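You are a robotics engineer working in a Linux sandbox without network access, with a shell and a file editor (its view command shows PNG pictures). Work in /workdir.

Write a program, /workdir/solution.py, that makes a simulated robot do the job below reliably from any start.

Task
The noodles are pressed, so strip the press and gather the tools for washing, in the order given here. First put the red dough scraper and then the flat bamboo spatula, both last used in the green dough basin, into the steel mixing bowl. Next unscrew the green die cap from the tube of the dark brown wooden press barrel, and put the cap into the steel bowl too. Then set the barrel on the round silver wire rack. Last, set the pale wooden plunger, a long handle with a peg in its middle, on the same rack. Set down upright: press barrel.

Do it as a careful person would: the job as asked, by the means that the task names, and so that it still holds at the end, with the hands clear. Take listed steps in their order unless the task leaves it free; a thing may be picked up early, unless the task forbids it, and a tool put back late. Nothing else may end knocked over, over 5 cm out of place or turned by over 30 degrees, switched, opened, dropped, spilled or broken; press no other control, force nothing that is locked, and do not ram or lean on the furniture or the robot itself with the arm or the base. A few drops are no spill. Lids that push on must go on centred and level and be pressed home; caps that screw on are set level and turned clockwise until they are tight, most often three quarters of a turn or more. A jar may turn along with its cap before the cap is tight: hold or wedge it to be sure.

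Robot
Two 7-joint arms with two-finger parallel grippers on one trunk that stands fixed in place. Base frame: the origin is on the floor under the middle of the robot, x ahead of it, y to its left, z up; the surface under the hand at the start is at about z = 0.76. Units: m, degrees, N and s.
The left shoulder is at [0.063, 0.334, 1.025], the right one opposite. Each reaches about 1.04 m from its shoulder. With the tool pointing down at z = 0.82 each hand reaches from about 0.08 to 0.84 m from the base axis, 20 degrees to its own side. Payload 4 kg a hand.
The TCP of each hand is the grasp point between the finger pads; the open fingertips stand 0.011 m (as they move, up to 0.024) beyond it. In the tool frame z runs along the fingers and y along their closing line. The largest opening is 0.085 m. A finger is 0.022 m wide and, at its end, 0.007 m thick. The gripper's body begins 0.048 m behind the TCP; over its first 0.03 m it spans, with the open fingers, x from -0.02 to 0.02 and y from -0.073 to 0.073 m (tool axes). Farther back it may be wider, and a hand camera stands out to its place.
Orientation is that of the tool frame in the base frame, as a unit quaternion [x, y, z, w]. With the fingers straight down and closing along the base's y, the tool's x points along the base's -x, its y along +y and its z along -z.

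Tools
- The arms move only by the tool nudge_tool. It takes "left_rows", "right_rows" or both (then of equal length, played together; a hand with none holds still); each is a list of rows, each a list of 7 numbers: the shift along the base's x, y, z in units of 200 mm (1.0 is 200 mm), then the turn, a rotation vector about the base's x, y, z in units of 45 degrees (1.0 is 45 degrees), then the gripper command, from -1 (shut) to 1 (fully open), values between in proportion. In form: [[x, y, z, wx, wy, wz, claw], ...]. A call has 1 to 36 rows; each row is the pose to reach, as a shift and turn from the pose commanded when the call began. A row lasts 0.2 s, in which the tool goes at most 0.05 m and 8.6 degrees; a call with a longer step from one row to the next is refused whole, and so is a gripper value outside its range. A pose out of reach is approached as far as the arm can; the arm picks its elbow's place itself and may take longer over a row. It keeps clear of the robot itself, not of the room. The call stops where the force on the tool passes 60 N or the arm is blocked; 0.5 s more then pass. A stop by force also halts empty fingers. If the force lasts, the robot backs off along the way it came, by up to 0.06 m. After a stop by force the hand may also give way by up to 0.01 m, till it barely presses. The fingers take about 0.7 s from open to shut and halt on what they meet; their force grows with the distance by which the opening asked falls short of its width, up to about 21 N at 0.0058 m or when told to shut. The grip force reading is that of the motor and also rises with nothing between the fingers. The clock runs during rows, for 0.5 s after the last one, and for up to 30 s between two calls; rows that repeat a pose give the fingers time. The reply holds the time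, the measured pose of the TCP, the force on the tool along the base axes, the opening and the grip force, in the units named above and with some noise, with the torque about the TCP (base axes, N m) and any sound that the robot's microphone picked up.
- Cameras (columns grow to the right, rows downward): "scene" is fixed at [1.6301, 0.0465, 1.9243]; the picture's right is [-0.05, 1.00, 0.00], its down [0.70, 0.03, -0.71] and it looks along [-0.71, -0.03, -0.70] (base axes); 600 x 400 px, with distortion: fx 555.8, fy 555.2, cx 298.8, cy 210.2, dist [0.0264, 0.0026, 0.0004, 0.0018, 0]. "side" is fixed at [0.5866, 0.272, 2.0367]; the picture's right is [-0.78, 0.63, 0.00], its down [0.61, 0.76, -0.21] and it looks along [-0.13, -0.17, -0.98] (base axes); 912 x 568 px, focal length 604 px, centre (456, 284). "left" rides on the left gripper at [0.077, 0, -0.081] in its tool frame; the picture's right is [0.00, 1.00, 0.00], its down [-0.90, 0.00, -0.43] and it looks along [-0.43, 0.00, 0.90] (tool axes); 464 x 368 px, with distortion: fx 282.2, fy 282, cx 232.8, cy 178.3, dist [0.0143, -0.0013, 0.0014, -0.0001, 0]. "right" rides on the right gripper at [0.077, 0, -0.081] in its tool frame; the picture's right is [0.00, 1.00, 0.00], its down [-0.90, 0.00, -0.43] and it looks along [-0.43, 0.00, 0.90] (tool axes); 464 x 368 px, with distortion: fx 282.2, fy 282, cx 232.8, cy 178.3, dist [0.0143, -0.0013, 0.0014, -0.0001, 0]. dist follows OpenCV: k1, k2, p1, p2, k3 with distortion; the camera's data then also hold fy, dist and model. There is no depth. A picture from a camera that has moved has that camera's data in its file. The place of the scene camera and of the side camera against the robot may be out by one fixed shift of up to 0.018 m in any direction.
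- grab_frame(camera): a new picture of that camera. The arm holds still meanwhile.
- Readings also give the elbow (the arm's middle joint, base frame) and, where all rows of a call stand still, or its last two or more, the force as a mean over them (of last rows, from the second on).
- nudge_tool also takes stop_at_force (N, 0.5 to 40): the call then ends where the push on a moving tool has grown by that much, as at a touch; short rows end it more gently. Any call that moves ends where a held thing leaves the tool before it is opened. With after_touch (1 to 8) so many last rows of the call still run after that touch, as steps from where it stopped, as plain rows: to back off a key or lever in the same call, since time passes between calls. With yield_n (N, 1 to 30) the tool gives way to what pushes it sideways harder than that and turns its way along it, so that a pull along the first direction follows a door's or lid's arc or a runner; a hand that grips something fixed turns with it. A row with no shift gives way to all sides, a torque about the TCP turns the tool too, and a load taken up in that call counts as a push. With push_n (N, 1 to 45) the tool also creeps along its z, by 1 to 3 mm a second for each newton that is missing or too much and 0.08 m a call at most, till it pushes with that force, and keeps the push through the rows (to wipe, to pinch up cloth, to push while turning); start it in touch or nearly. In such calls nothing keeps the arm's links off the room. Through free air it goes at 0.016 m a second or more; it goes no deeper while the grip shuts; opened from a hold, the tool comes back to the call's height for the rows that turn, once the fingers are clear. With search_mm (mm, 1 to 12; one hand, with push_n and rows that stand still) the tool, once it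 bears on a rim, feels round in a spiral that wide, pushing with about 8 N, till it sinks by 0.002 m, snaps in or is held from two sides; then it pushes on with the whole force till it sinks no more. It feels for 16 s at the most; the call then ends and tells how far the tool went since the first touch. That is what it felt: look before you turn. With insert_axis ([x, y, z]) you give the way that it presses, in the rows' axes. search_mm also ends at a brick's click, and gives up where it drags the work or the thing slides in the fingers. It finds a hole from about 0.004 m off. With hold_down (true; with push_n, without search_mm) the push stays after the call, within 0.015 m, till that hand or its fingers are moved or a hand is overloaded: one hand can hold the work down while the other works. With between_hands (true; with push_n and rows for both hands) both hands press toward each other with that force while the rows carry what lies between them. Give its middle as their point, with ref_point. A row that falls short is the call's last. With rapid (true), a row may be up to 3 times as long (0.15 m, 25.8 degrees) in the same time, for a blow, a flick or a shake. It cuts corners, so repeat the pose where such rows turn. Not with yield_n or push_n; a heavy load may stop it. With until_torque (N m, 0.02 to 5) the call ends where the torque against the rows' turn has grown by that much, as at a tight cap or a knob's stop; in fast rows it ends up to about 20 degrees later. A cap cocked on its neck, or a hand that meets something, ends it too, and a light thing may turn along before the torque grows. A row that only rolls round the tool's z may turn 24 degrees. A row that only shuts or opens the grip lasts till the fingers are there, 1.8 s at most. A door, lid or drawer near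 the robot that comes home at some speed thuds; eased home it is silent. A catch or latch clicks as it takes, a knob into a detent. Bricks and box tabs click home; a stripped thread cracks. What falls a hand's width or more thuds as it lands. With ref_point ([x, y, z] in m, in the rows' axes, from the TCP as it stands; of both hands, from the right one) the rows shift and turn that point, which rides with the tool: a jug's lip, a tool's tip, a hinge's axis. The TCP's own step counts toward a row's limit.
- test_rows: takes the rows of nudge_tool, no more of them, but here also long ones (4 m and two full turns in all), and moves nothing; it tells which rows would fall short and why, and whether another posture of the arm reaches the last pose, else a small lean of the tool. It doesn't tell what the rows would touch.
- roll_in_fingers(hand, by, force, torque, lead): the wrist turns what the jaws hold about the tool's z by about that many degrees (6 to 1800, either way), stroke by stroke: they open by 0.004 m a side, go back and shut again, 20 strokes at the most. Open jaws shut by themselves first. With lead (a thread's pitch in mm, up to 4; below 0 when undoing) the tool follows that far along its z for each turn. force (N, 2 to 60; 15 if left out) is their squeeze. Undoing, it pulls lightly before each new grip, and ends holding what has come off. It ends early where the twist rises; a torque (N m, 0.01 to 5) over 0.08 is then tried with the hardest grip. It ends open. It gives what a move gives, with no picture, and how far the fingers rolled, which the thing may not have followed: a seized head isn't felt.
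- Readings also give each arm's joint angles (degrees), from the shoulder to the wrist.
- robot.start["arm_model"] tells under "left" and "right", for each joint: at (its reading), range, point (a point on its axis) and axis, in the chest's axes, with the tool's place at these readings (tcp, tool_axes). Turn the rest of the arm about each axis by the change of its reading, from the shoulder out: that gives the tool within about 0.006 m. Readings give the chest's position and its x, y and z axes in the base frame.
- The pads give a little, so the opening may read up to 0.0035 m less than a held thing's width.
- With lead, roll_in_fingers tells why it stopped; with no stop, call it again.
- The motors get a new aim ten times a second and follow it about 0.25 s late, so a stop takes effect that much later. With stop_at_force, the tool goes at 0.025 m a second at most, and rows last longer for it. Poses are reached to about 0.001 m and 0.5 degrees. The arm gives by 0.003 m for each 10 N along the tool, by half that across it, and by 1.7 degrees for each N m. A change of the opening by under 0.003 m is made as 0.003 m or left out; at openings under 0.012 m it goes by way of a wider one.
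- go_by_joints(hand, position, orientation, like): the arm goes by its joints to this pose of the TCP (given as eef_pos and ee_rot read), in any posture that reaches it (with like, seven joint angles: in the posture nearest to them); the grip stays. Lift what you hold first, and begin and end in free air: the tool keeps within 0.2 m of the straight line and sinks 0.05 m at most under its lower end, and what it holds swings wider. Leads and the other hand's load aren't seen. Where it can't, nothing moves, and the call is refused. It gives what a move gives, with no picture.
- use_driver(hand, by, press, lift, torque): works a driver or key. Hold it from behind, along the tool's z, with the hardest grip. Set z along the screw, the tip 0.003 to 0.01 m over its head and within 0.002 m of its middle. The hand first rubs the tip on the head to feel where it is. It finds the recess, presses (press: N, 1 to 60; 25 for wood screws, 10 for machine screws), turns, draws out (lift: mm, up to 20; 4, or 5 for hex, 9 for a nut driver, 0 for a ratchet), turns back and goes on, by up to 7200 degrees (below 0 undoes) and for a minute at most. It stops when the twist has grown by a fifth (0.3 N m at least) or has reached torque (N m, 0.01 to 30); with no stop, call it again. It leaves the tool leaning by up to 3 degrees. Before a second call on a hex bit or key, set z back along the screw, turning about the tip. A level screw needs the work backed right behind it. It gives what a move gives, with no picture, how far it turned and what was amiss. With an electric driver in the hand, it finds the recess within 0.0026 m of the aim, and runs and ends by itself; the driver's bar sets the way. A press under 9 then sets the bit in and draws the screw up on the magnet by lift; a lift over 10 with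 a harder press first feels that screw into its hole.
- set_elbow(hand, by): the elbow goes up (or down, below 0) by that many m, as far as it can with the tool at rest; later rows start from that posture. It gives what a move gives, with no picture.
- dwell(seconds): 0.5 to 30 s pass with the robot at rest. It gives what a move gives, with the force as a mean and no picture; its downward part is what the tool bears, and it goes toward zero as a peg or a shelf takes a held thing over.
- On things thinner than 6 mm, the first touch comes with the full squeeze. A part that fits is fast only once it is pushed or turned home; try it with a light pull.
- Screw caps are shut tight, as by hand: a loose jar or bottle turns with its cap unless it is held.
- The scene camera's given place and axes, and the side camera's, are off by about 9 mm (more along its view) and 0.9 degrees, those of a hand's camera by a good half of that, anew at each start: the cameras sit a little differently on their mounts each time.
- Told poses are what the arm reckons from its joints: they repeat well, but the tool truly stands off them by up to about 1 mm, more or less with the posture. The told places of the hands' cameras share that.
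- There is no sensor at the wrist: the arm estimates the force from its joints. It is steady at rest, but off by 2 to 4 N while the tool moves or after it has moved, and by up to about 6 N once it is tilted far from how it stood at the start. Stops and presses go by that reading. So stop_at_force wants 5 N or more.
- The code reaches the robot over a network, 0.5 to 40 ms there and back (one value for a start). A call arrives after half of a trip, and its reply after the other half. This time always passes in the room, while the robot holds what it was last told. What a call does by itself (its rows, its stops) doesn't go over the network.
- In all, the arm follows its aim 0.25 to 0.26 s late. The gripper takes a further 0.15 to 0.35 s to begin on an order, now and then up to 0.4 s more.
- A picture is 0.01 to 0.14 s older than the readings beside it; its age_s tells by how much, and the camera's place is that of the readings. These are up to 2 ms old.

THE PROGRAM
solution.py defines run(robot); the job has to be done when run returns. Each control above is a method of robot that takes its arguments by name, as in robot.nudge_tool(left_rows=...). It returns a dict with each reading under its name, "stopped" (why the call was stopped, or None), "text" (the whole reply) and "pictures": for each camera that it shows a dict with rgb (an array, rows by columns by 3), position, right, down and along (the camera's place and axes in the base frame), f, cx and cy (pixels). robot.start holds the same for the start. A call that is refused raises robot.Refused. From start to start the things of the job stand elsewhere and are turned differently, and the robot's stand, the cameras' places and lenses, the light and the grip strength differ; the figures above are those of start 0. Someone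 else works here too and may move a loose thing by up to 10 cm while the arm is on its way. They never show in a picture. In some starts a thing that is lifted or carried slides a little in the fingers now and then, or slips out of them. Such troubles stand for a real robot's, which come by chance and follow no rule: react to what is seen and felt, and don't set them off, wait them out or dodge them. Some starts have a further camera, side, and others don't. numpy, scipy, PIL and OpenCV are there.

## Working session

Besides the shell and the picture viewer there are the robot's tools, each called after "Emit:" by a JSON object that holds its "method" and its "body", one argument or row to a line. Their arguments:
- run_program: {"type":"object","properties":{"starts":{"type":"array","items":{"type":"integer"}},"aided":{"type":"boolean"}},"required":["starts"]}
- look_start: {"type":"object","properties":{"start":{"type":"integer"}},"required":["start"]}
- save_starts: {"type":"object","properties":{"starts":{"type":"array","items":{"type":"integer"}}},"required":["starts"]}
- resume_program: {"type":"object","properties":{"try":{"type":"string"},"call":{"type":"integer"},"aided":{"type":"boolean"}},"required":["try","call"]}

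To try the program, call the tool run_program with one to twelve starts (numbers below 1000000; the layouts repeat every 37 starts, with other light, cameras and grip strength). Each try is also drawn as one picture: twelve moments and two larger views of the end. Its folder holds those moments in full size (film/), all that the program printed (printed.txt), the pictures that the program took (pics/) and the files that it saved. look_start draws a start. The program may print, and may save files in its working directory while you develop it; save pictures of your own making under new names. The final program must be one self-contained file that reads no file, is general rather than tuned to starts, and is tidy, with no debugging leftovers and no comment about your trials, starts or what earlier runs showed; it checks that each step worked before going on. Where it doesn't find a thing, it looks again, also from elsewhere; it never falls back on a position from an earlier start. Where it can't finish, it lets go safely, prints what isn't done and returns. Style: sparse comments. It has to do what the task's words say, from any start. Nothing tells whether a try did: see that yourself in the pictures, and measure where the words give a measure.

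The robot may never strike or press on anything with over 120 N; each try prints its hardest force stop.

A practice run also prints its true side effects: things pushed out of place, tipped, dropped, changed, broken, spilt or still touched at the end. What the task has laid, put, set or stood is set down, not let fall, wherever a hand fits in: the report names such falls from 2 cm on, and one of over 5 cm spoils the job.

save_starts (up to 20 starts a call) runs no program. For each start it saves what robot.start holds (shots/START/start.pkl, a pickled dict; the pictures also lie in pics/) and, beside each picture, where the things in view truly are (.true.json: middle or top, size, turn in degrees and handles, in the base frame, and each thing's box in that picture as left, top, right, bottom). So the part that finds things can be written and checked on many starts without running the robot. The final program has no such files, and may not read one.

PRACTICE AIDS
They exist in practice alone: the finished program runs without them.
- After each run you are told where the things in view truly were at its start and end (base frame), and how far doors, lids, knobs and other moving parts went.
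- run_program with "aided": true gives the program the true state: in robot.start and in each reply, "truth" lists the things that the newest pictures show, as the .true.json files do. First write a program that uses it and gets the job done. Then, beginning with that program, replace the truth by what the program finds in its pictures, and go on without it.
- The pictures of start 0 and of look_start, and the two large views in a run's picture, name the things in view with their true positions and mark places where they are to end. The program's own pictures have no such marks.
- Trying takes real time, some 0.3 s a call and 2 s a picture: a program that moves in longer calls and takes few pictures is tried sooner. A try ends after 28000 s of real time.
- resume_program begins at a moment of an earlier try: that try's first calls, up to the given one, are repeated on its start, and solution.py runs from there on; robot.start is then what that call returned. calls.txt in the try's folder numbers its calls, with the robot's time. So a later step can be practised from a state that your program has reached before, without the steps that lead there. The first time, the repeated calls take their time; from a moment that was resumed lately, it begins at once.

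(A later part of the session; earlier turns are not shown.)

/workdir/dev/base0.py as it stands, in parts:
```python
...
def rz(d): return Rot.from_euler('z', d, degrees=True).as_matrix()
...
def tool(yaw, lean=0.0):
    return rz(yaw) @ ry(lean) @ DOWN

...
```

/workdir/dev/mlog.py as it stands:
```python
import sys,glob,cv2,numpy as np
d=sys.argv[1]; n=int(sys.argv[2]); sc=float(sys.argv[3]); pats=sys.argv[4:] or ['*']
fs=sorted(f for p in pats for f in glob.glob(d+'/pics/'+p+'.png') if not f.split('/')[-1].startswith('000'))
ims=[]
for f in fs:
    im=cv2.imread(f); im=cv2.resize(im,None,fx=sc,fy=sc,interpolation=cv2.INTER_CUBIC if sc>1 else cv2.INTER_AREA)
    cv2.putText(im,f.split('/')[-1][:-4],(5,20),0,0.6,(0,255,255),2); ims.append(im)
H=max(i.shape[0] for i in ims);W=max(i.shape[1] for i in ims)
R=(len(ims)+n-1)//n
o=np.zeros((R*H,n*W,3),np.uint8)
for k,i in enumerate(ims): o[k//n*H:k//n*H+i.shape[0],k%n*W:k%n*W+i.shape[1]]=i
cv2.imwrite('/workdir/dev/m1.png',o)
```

Emit:
{"method": "run_program", "body": {
  "starts": [0],
  "aided": true
}}

```text
start 0: the program ran to its end; ended at 90 s after 53 calls; force stops 0; side effects: none; picture: runs/004_start0/film.png
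truly, at the start (base frame, m): dough scraper middle [0.48, 0.538, 0.86], turned -142.0 degrees; steel mixing bowl middle [0.39, 0.15, 0.822], turned -90.0 degrees; bamboo spatula middle [0.307, 0.461, 0.855], turned 99.0 degrees; noodle press barrel middle [0.487, -0.154, 0.807], turned -154.0 degrees; die cap middle [0.487, -0.154, 0.851], turned -154.0 degrees; steaming rack top [0.55, -0.45, 0.81], turned -90.0 degrees; noodle press plunger middle [0.935, -0.013, 0.817], turned -118.0 degrees; steaming rack middle [0.55, -0.45, 0.786], turned -90.0 degrees
truly, at the end (base frame, m): dough scraper middle [0.48, 0.538, 0.86], turned -142.0 degrees; steel mixing bowl middle [0.39, 0.15, 0.822], turned -90.0 degrees; bamboo spatula middle [0.307, 0.461, 0.855], turned 99.0 degrees; noodle press barrel middle [0.487, -0.154, 0.807], turned -154.0 degrees; die cap middle [0.487, -0.154, 0.851], turned -154.0 degrees; steaming rack top [0.55, -0.45, 0.81], turned -90.0 degrees; noodle press plunger middle [0.935, -0.013, 0.817], turned -118.0 degrees; steaming rack middle [0.55, -0.45, 0.786], turned -90.0 degrees
 F [0.5, 0.4, -2.4] T [0.19, -0.31, -0.1] w 0.0852 g 0.0 q [-0.2, 67.9, -40.9, 75.8, -27.7, -28.9, 60.2] stop None []
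 t 56.8 right [0.6008, -0.3006, 1.1003] [0.985, -0.001, 0.174, 0.0] F [0.0, -0.7, -1.6] T [0.07, -0.15, 0.1] w 0.0852 g 0.0 q [44.5, 24.4, 63.5, 81.0, -28.1, 68.8, 18.9] stop None []
 t 58.8 left [0.46, 0.5194, 0.9604] [0.898, -0.439, 0.001, -0.004] F [-0.6, -1.6, -0.9] T [0.1, -0.22, 0.05] w 0.0852 g 0.1 q [-30.5, 22.8, -7.2, 94.6, 3.3, 62.4, 74.5] stop None []
 t 60.0 left [0.4904, 0.5205, 0.9302] [0.891, -0.434, -0.118, -0.056] F [-1.1, 2.2, 0.0] T [-0.3, -0.04, -0.11] w 0.0852 g 0.1 q [-16.7, 32.0, -2.6, 87.1, 16.2, 68.0, 59.4] stop None []
 t 63.3 left [0.4696, 0.5305, 0.9294] [0.945, 0.326, 0.001, 0.0] F [0.3, 0.1, 1.6] T [0.01, 0.08, 0.04] w 0.0852 g 0.0 q [-16.3, 26.5, 14.6, 95.3, -7.6, 59.1, -4.9] stop None []
 t 68.6 left [0.4693, 0.5295, 0.9498] [-0.339, 0.941, -0.001, 0.001] F [-1.2, -1.1, -0.7] T [0.24, -0.07, 0.11] w 0.0852 g 0.0 q [-45.6, 28.0, -29.0, 92.3, 14.7, 63.4, 153.2] stop None []
 t 70.8 left [0.3203, 0.4602, 0.97] [0.763, -0.646, -0.002, 0.0] F [-0.2, 0.2, 0.4] T [0.08, 0.03, 0.06] w 0.0852 g 0.1 q [-45.4, 4.1, -20.0, 117.8, 2.0, 58.4, 104.9] stop None []
 t 73.8 left [0.3204, 0.4601, 0.9502] [0.997, 0.077, 0.0, 0.001] F [-0.7, 1.9, -1.2] T [-0.35, -0.02, 0.03] w 0.0852 g 0.1 q [-38.2, 5.4, -12.2, 120.6, 1.3, 54.1, 16.5] stop None []
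 t 75.5 left [0.3893, 0.2986, 1.1] [1.0, -0.003, 0.002, -0.003] F [0.1, 0.7, 0.3] T [-0.06, -0.04, 0.02] w 0.0852 g 0.1 q [-19.2, 3.5, -26.3, 93.4, 1.8, 83.4, -7.0] stop None []
 t 76.8 left [0.3899, 0.1505, 1.0499] [0.996, 0.004, 0.084, 0.002] F [-1.7, -0.4, 0.5] T [0.03, -0.04, -0.02] w 0.0852 g 0.1 q [-1.3, 6.1, -37.1, 101.6, 9.9, 65.8, -39.3] stop None []
 t 80.0 left [0.5509, 0.051, 1.0997] [-0.705, 0.709, 0.0, -0.004] F [-1.1, 2.2, -2.3] T [-0.4, -0.02, -0.06] w 0.0852 g 0.0 q [13.2, 43.6, -49.3, 42.4, 32.1, 103.4, 45.2] stop None []
 t 83.2 left [0.5499, -0.0005, 1.0002] [1.0, 0.002, -0.001, -0.003] F [-0.6, 0.8, -0.5] T [-0.1, -0.05, 0.11] w 0.0852 g 0.0 q [21.9, 44.7, -30.1, 53.0, 20.9, 86.9, -45.8] stop None []
 t 88.1 left [0.55, 0.0006, 0.9507] [-0.17, 0.985, -0.001, -0.004] F [-0.4, 0.5, -0.9] T [-0.07, 0.03, 0.04] w 0.0852 g 0.1 q [10.5, 55.4, -62.1, 59.2, 46.4, 87.8, 100.4] stop None []
 t 89.5 left [0.5498, -0.0003, 1.0995] [-0.175, 0.985, 0.001, 0.003] F [-2.8, 1.7, 0.2] T [-0.21, -0.35, -0.07] w 0.0852 g 0.1 q [20.0, 50.2, -61.3, 32.8, 46.2, 109.6, 109.6] stop None []
```

```bash
cd /workdir; cut -c1-230 runs/004_start0/printed.txt | head -18;  python3 dev/mlog.py runs/004_start0 4 1.0 '*right'
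```

```text
like [-26.   8.  -0.  84.   0.  88.  25.]
 t 6.8 left [0.4002, 0.4901, 1.1201] [1.0, 0.001, 0.0, 0.002] F [0.1, -1.8, 0.7] T [0.35, -0.04, 0.04] w 0.0852 g 0.1 q [-23.2, 8.4, 2.8, 83.7, -0.6, 88.0, 25.9] stop None []
like [ 23.  22.   2.  66.   3.  83. -22.]
 t 15.9 right [0.5498, -0.1496, 1.1198] [0.996, -0.001, 0.086, 0.0] F [0.2, -0.8, 0.0] T [0.03, 0.08, 0.05] w 0.0852 g 0.1 q [23.1, 22.0, 1.3, 66.1, 3.2, 82.6, -22.2] stop None []
like [ 15.  27.   1.  62. -10.  89.  76.]
 t 21.6 right [0.5506, -0.1495, 1.0995] [0.706, 0.703, 0.062, -0.06] F [0.5, -1.3, -0.3] T [0.22, 0.05, 0.08] w 0.0852 g 0.0 q [13.7, 27.2, -1.3, 61.9, -9.0, 88.3, 75.0] stop None []
like [ 22.  25.   2.  64.  -1.  91. 149.]
 t 26.0 right [0.5198, -0.1501, 1.0999] [0.088, 0.996, 0.002, -0.001] F [-0.5, -0.7, 1.2] T [0.09, -0.06, -0.05] w 0.0852 g 0.0 q [21.4, 25.2, 0.6, 64.1, -0.5, 90.7, 149.0] stop None []
 t 35.1 right [0.4602, -0.1002, 0.9495] [0.848, -0.53, 0.003, 0.001] F [1.1, -1.3, 0.5] T [0.24, 0.17, 0.05] w 0.0852 g 0.1 q [66.4, 34.3, 58.6, 93.3, -30.6, 69.8, -65.4] stop None []
 t 36.6 right [0.5198, -0.1995, 0.9504] [0.821, -0.509, -0.221, -0.137] F [-1.3, 0.5, -0.3] T [0.01, -0.04, -0.14] w 0.0852 g 0.1 q [23.9, 41.6, 44.8, 82.2, -48.5, 92.6, -35.8] stop None []
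 t 37.9 right [0.5201, -0.2203, 0.8602] [0.794, -0.501, -0.292, -0.181] F [-0.7, -0.7, 0.4] T [0.1, -0.09, -0.27] w 0.0852 g 0.1 q [14.1, 53.4, 39.7, 83.8, -55.9, 93.0, -24.1] stop None []
 t 40.0 right [0.5197, -0.2204, 1.0499] [0.985, -0.174, 0.001, -0.001] F [0.8, 0.2, 0.2] T [-0.08, 0.17, 0.02] w 0.0852 g 0.0 q [43.3, 27.1, 49.0, 78.4, -20.3, 83.4, -15.3] stop None []
 t 42.5 right [0.5003, -0.4488, 1.0996] [0.977, 0.0, 0.215, 0.001] F [-0.5, 0.2, -0.9] T [0.02, 0.04, 0.04] w 0.0852 g 0.0 q [29.4, 3.4, 54.3, 99.7, -15.2, 56.3, 30.4] stop None []
 t 44.8 right [0.5999, -0.4509, 0.9313] [1.0, 0.001, 0.003, -0.002] F [-0.7, -1.3, 1.0] T [0.18, -0.1, -0.02] w 0.0852 g 0.1 q [10.3, 43.0, 44.9, 74.6, -30.3, 74.1, 34.9] stop None []
 t 48.3 right [0.8001, -0.102, 1.0991] [0.892, 0.159, 0.416, -0.072] F [-0.4, 0.5, -1.7] T [0.14, -0.19, 0.0] w 0.0852 g 0.1 q [34.3, 35.9, 34.4, 71.6, -46.8, 32.8, 35.8] stop None []
 t 49.7 right [0.8704, -0.0401, 0.9824] [0.875, 0.15, 0.453, -0.079] F [0.0, -0.8, -1.0] T [0.21, -0.23, 0.11] w 0.0852 g 0.0 q [29.5, 51.0, 21.3, 65.6, -55.2, 15.2, 42.7] stop None []
 t 52.4 right [0.8693, -0.0373, 0.8767] [0.829, 0.149, 0.53, -0.094] F [0.5, 0.4, -2.4] T [0.19, -0.31, -0.1] w 0.0852 g 0.0 q [-0.2, 67.9, -40.9, 75.8, -27.7, -28.9, 60.2] stop None []
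 t 56.8 right [0.6008, -0.3006, 1.1003] [0.985, -0.001, 0.174, 0.0] F [0.0, -0.7, -1.6] T [0.07, -0.15, 0.1] w 0.0852 g 0.0 q [44.5, 24.4, 63.5, 81.0, -28.1, 68.8, 18.9] stop None []
```

View /workdir/dev/m1.png

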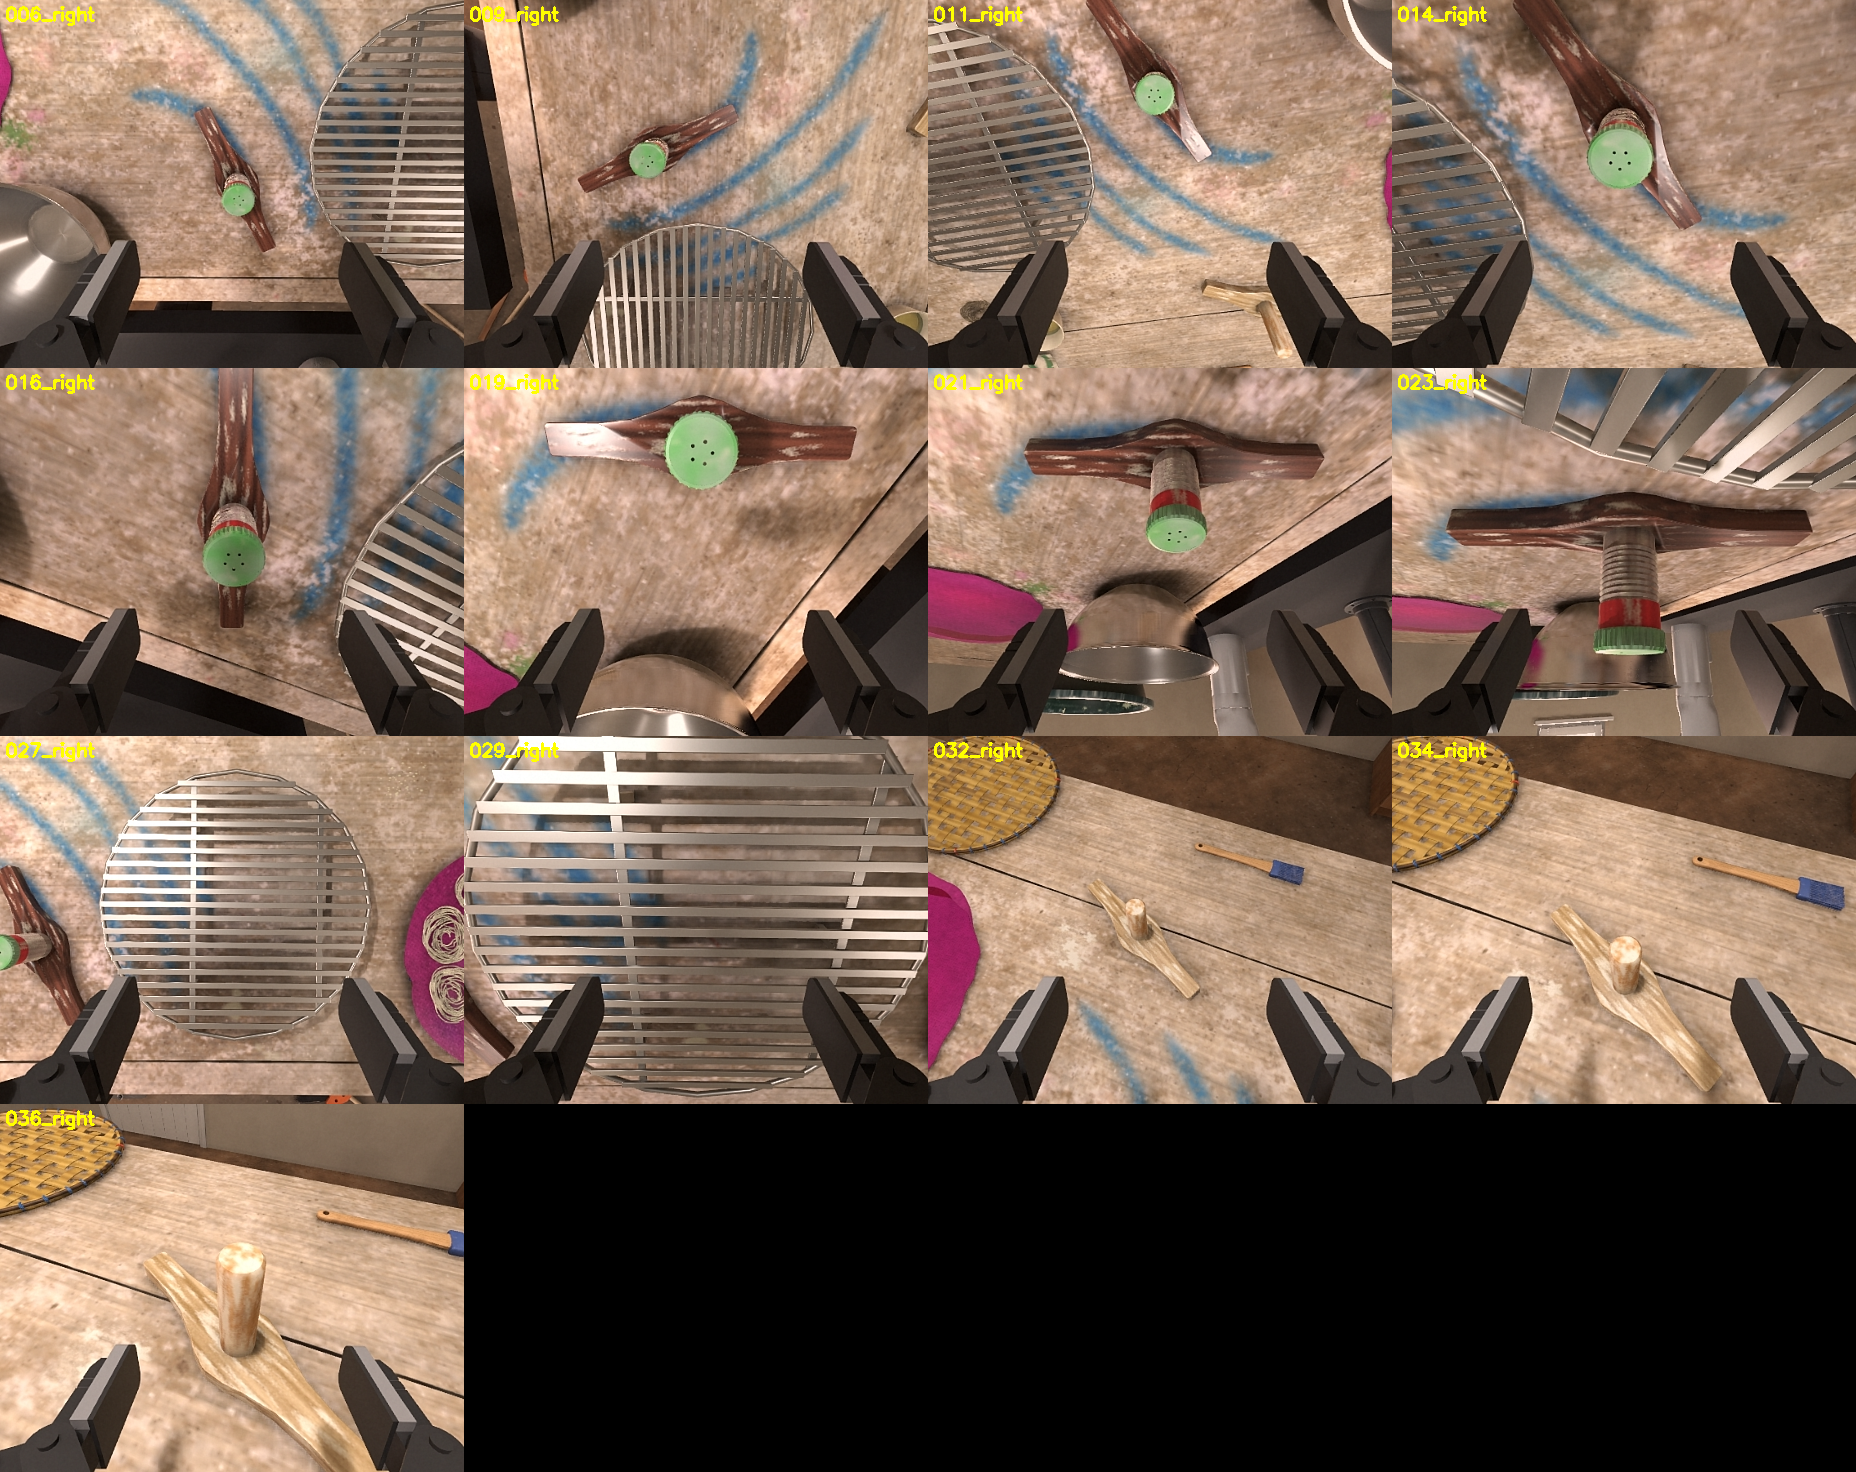

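```bash
cd /workdir; cat > dev/cam.py <<'E'
TABLE = 0.76
class View:
    """A picture with its camera; mount is the hand camera's correction (turn, shift)."""

    def __init__(self, pic, mount=None):
        self.rgb = np.ascontiguousarray(pic['rgb'])
        self.told = np.array(pic['position'], float)
        self.told_axes = Rot.from_matrix(np.array([pic['right'], pic['down'], pic['along']]).T).as_matrix()
        self.K = np.array([[pic['f'], 0, pic['cx']], [0, pic.get('fy', pic['f']), pic['cy']], [0, 0, 1]])
        self.dist = np.array(pic.get('dist', np.zeros(5)), float)
        self.correct(np.zeros(6) if mount is None else mount)

    def correct(self, mount):
        self.axes = self.told_axes @ Rot.from_rotvec(mount[:3]).as_matrix()
        self.eye = self.told + self.told_axes @ mount[3:]

    def project(self, points):
        c = (points - self.eye) @ self.axes
        depth = np.maximum(c[..., 2], 1e-3)
        x, y = np.clip(c[..., 0] / depth, -2, 2), np.clip(c[..., 1] / depth, -2, 2)
        k1, k2, p1, p2, _ = self.dist
        r2 = x * x + y * y
        radial = 1 + k1 * r2 + k2 * r2 * r2
        u = x * radial + 2 * p1 * x * y + p2 * (r2 + 2 * x * x)
        v = y * radial + p1 * (r2 + 2 * y * y) + 2 * p2 * x * y
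        return np.stack([self.K[0, 0] * u + self.K[0, 2], self.K[1, 1] * v + self.K[1, 2]], -1)

    def sight(self, pixels):
        flat = cv2.undistortPoints(np.asarray(pixels, float).reshape(-1, 1, 2), self.K, self.dist)[:, 0]
        return np.c_[flat, np.ones(len(flat))]

    def on_level(self, sight, z):
        rays = sight @ self.axes.T
        return self.eye + rays * ((z - self.eye[2]) / np.minimum(rays[:, 2], -1e-3))[:, None]

    def plan(self, centre, half, z, cell, image=None):
        n = int(round(half / cell))
        g = np.arange(-n, n + 1) * cell
        x, y = np.meshgrid(centre[0] + g, centre[1] + g)
        uv = self.project(np.stack([x, y, np.full_like(x, z)], -1)).astype(np.float32)
        return cv2.remap(self.rgb if image is None else image, uv[..., 0], uv[..., 1], cv2.INTER_LINEAR)

def calibrate(views):
    from scipy.optimize import least_squares
    sift = cv2.SIFT_create(1500, contrastThreshold=0.01)
    found = []
    for v in views:
        grey = cv2.cvtColor(v.rgb, cv2.COLOR_RGB2GRAY)
        keys, desc = sift.detectAndCompute(grey, None)
        sight = v.sight(np.array([k.pt for k in keys]) - 0.25)
        found.append((sight, desc))
    pairs = []
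    for i in range(len(views)):
        for j in range(i):
            m = cv2.BFMatcher().knnMatch(found[i][1], found[j][1], k=2)
            idx = np.array([(a.queryIdx, a.trainIdx) for a, b in m if a.distance < 0.85 * b.distance]).reshape(-1, 2)
            a, b = found[i][0][idx[:, 0]], found[j][0][idx[:, 1]]
            near = np.linalg.norm(views[i].on_level(a, TABLE) - views[j].on_level(b, TABLE), axis=1) < 0.04
            pairs.append((views[i], a[near], views[j], b[near]))
    def gaps(m):
        for v in views: v.correct(m)
        return np.concatenate([(u.on_level(a, TABLE) - v.on_level(b, TABLE))[:, :2].ravel() for u, a, v, b in pairs] + [m * np.r_[[0.1] * 3, [0.2] * 3]])
    m = np.zeros(6)
    for scale in (0.008, 0.003, 0.001):
        r = least_squares(gaps, m, loss='cauchy', f_scale=scale, x_scale=0.01); m = r.x
    g = np.linalg.norm(gaps(m)[:-6].reshape(-1, 2), axis=1)
    print('pairs', [len(p[1]) for p in pairs], 'inl', (g < 0.002).sum(), 'of', len(g), 'med', np.median(g).round(4), 'mount', np.degrees(m[:3]).round(2), (m[3:] * 1000).round(1))
    return m
E
cat > dev/t2.py <<'E'
exec(open('dev/base0.py').read()); exec(open('dev/cam.py').read())
import time
log=pickle.load(open('runs/004_start0/log.pkl','rb'))
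R=[View(st['pictures']['right']) for t,c,st in log if c=='right']
L=[View(st['pictures']['left']) for t,c,st in log if c=='left']
t=time.time()
for idx in ([0,1,2],[0,1,2,3],[0,2,3,4],[0,1,2,3,4,5,6,8,10,11]):
    m=calibrate([R[i] for i in idx]); print(time.time()-t)
for v in R: v.correct(m)
ml=calibrate(L[-4:])
for v in L: v.correct(ml)
pickle.dump((m,ml),open('dev/m0.pkl','wb'))
for v in R[:6]:
    f=v.rgb.astype(float); g=(f[...,1]-f[...,0]>15)&(f[...,1]-f[...,2]>15)&(f[...,1]>150)
    n,lab,stt,cen=cv2.connectedComponentsWithStats(g.astype(np.uint8)); k=1+stt[1:,4].argmax()
    c=max(cv2.findContours((lab==k).astype(np.uint8),0,1)[0],key=len)[:,0]
    p=v.on_level(v.sight(c),0.857); (x,y),r=cv2.minEnclosingCircle((p[:,:2]*1000).astype(np.float32)); print(round(x,1),round(y,1),round(r,1))
def rect(v,c,yaw,z,hx,hy,cell):
    a,b=np.meshgrid(np.arange(-hx,hx+1e-9,cell),np.arange(-hy,hy+1e-9,cell))
    P=np.stack([a,b,0*a],-1)@rz(yaw).T+[c[0],c[1],z]
    uv=v.project(P).astype(np.float32); im=cv2.remap(v.rgb[...,::-1],uv[...,0],uv[...,1],cv2.INTER_CUBIC)
    for x in np.arange(-0.2,0.2,0.01):
        for y in np.arange(-0.2,0.2,0.01):
            cv2.circle(im,(int(round((x+hx)/cell)),int(round((y+hy)/cell))),2 if abs(x)<1e-6 or abs(y)<1e-6 else 1,(255,255,0),-1)
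    return im
ims=[rect(R[5],[.487,-.154],-154,.778,.15,.05,.0004),rect(R[1],[.487,-.154],-154,.778,.15,.05,.0004),rect(R[11],[.935,-.013],-118,.778,.15,.05,.0004),rect(R[10],[.935,-.013],-118,.778,.15,.05,.0004)]
a=np.vstack(ims)
# side view of barrel, projected on its vertical mid plane
def side(v,c,yaw,hx,z0,z1,cell):
    a,b=np.meshgrid(np.arange(-hx,hx+1e-9,cell),np.arange(z1,z0-1e-9,-cell))
    P=np.stack([a,0*a,b],-1)@rz(yaw).T+[c[0],c[1],0]
    uv=v.project(P).astype(np.float32); im=cv2.remap(v.rgb[...,::-1],uv[...,0],uv[...,1],cv2.INTER_CUBIC)
    for x in np.arange(-0.2,0.2,0.01):
        for y in np.arange(0.7,0.95,0.01):
            cv2.circle(im,(int(round((x+hx)/cell)),int(round((z1-y)/cell))),2 if abs(x)<1e-6 or abs(y-.76)<1e-6 else 1,(255,255,0),-1)
    return im
b=np.vstack([side(R[7],[.487,-.154],-154,.15,.73,.88,.0004),side(R[12],[.935,-.013],-70,.15,.73,.9,.0004)])
o=np.zeros((max(len(a),len(b)),a.shape[1]+b.shape[1],3),np.uint8); o[:len(a),:a.shape[1]]=a; o[:len(b),a.shape[1]:]=b
cv2.imwrite('dev/m1.png',o)
E
python3 dev/t2.py
```

```text
pairs [412, 310, 336] inl 983 of 1058 med 0.0003 mount [ 0.44  0.05 -0.29] [-2.6 -2.5 -3.3]
0.34962010383605957
pairs [412, 311, 338, 237, 282, 397] inl 1870 of 1977 med 0.0004 mount [ 0.44  0.03 -0.22] [-2.5 -2.9 -0.3]
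0.6938192844390869
pairs [311, 237, 397, 223, 147, 178] inl 1424 of 1493 med 0.0004 mount [ 0.47  0.26 -0.6 ] [-3.9 -2.6 -0.6]
1.020871639251709
pairs [412, 311, 339, 237, 282, 397, 223, 249, 148, 177, 225, 194, 147, 157, 248, 92, 41, 30, 31, 105, 303, 178, 206, 152, 168, 104, 43, 56, 40, 116, 97, 41, 0, 0, 0, 15, 0, 10, 15, 1, 0, 0, 0, 0, 390] inl 5206 of 5980 med 0.0007 mount [ 0.48  0.2  -0.49] [-3.7 -2.1 -3. ]
2.3146016597747803
pairs [203, 324, 224, 344, 199, 396] inl 1549 of 1690 med 0.0008 mount [ 0.29 -0.53  1.03] [ 2.2 -1.  -6.9]
489.0 -153.4 21.9
488.4 -153.0 21.9
488.0 -153.9 21.6
487.9 -153.5 21.7
488.2 -146.0 21.2
488.2 -153.5 21.8
```

View /workdir/dev/m1.png

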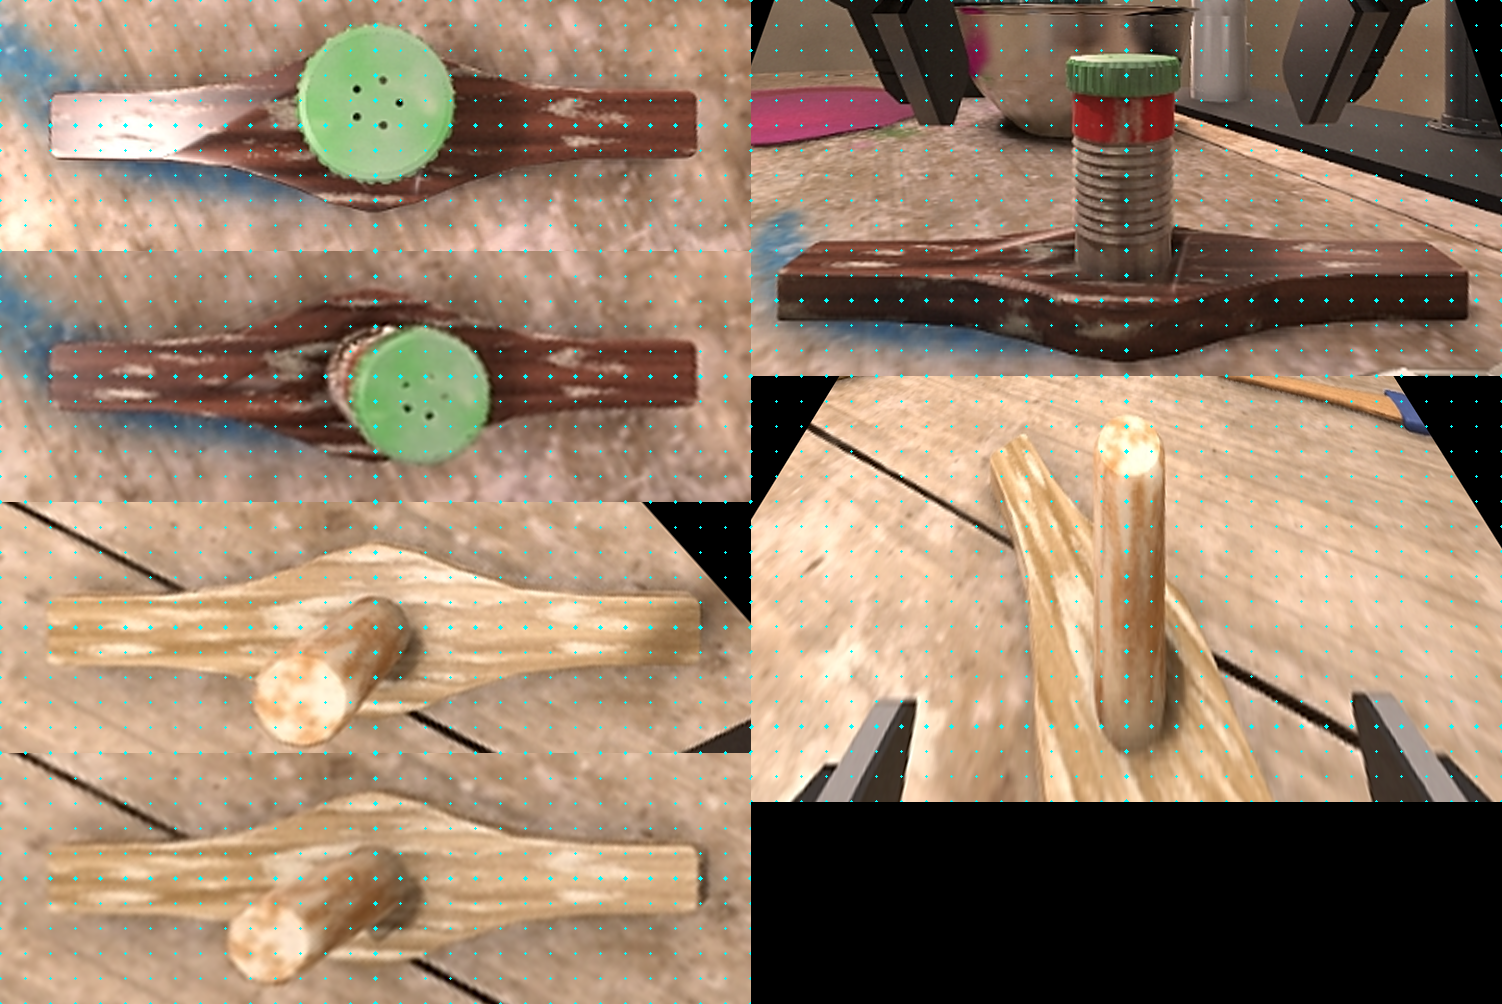

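```bash
cd /workdir
cat > dev/t3.py <<'E'
exec(open('dev/base0.py').read()); exec(open('dev/cam.py').read())
log=pickle.load(open('runs/004_start0/log.pkl','rb'))
m,ml=pickle.load(open('dev/m0.pkl','rb'))
R=[View(st['pictures']['right'],m) for t,c,st in log if c=='right']
L=[View(st['pictures']['left'],ml) for t,c,st in log if c=='left']
for t,c,st in log[:8]:
    p=st['pictures'][c]; print(p['age_s'],p['position'],p['right'],p['along'])
print(np.array([.5,-.15,.95])+tool(-154)@[.077,0,-.081], tool(-154)[:,1])
def rect(v,c,yaw,z,hx,hy,cell):
    a,b=np.meshgrid(np.arange(-hx,hx+1e-9,cell),np.arange(-hy,hy+1e-9,cell))
    P=np.stack([a,b,0*a],-1)@rz(yaw).T+[c[0],c[1],z]
    uv=v.project(P).astype(np.float32); im=cv2.remap(v.rgb[...,::-1],uv[...,0],uv[...,1],cv2.INTER_CUBIC)
    for x in np.arange(-0.2,0.21,0.01):
        for y in np.arange(-0.2,0.21,0.01):
            cv2.circle(im,(int(round((x+hx)/cell)),int(round((y+hy)/cell))),2 if abs(x)<1e-6 or abs(y)<1e-6 else 1,(255,0,0),-1)
    return im
a=np.hstack([rect(L[i],[.48,.538],-142,.846,.06,.06,.0003) for i in (1,2,3,4)])
b=np.hstack([rect(L[i],[.307,.461],99,.857,.12,.03,.0003) for i in (5,6)])
c=np.hstack([rect(L[7],[.39,.15],0,.885,.16,.16,.0006),rect(L[7],[.39,.15],0,.763,.16,.16,.0006),rect(R[8],[.55,-.45],0,.81,.213,.213,.0008)])
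W=max(a.shape[1],b.shape[1],c.shape[1])
cv2.imwrite('dev/m1.png',np.vstack([np.pad(x,((0,0),(0,W-x.shape[1]),(0,0))) for x in (a,b,c)]))
E
python3 dev/t3.py
```

```text
0.088 [0.4775 0.4901 1.2013] [ 0.0021 -1.      0.0029] [-0.4293 -0.0036 -0.9031]
0.072 [ 0.6117 -0.1494  1.2126] [-0.0014 -1.     -0.0012] [-0.2679  0.0014 -0.9635]
0.094 [ 0.5509 -0.0874  1.1924] [ 1.     -0.0041  0.0016] [ 4.000e-04 -2.683e-01 -9.633e-01]
0.08 [ 0.4447 -0.1365  1.1806] [0.1759 0.9845 0.004 ] [ 0.4235 -0.072  -0.903 ]
0.101 [ 0.425  -0.1354  1.0311] [ 0.1719  0.9851 -0.0046] [ 0.4238 -0.0782 -0.9024]
0.073 [ 0.5698 -0.116   1.0307] [ 0.4394 -0.8983  0.002 ] [-0.3878 -0.1917 -0.9016]
0.089 [ 0.4935 -0.1688  1.0305] [-0.8983 -0.4394 -0.0028] [-0.1852  0.3843 -0.9045]
0.077 [ 0.5677 -0.2958  0.9813] [-8.958e-01 -4.446e-01 -3.000e-04] [-0.3666  0.7389 -0.5655]
[ 0.56920714 -0.11624542  1.031     ] [ 0.43837115 -0.89879405  0.        ]Traceback (most recent call last):
  File "/workdir/dev/t3.py", line 19, in <module>
    c=np.hstack([rect(L[7],[.39,.15],0,.885,.16,.16,.0006),rect(L[7],[.39,.15],0,.763,.16,.16,.0006),rect(R[8],[.55,-.45],0,.81,.213,.213,.0008)])
    return _nx.concatenate(arrs, 1, dtype=dtype, casting=casting)
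           ~~~~~~~~~~~~~~~^^^^^^^^^^^^^^^^^^^^^^^^^^^^^^^^^^^^^^^
ValueError: all the input array dimensions except for the concatenation axis must match exactly, but along dimension 0, the array at index 0 has size 534 and the array at index 2 has size 533
```

View /workdir/dev/m1.png

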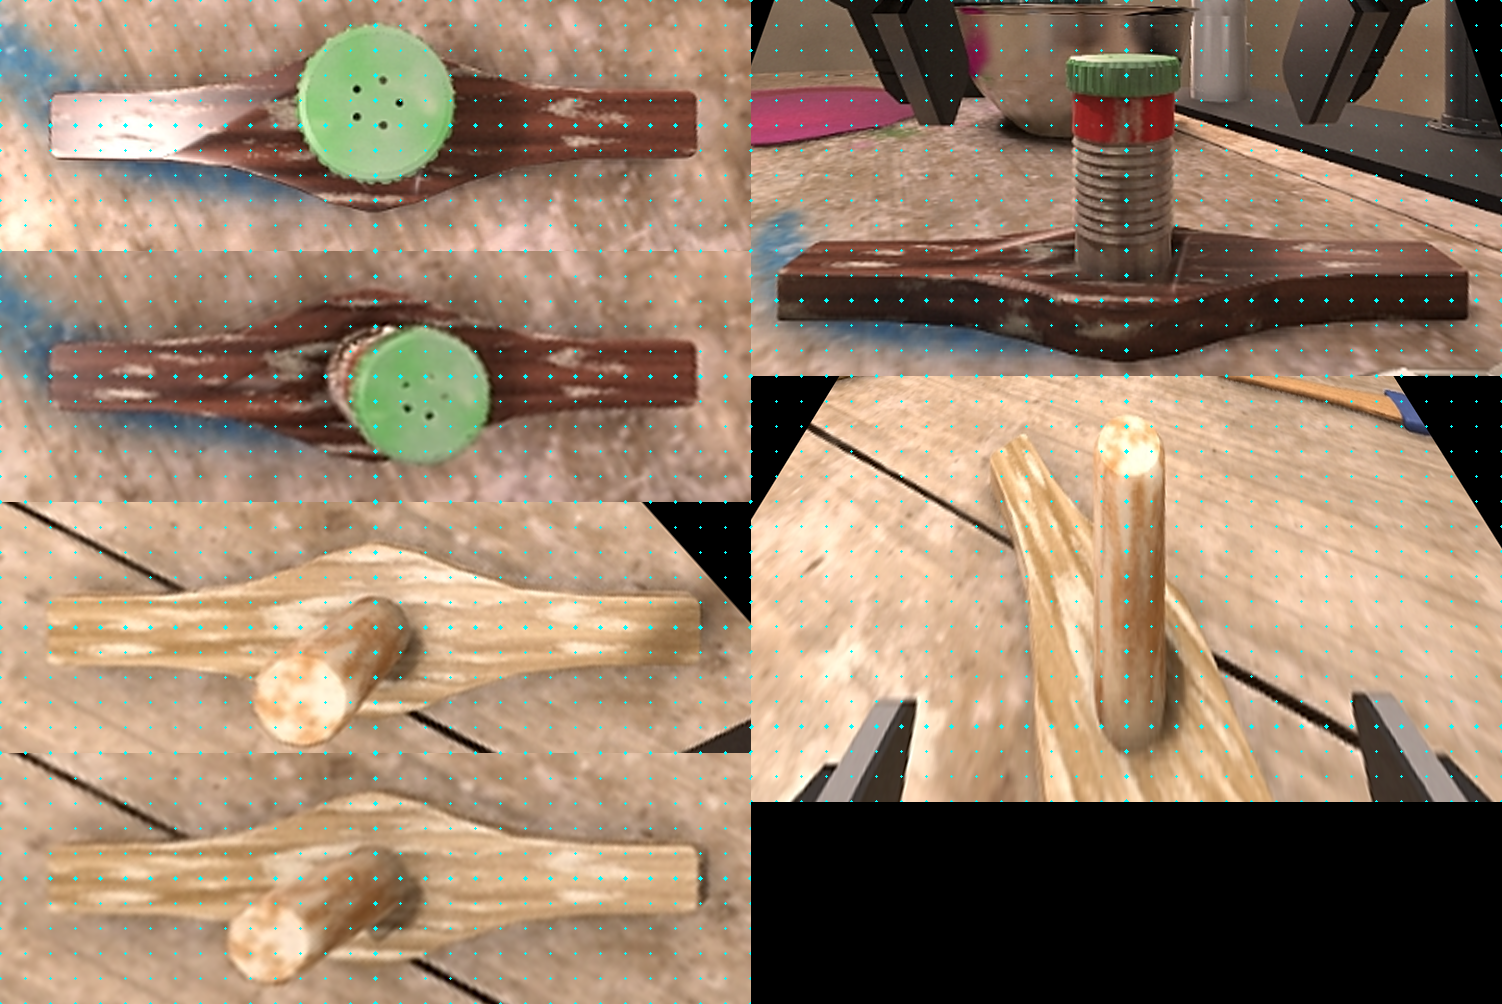

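```bash
cd /workdir; sed -i 's/.213,.213,.0008)\])/.2133,.2133,.0008)[:534]])/' dev/t3.py; cat >> dev/t3.py <<'E'
cv2.imwrite('dev/m2.png',np.hstack([rect(R[i],[.487,-.154],0,.857,.06,.06,.0004) for i in (3,4,5)]))
E
python3 dev/t3.py >/dev/null
```

```text
(no output)
```

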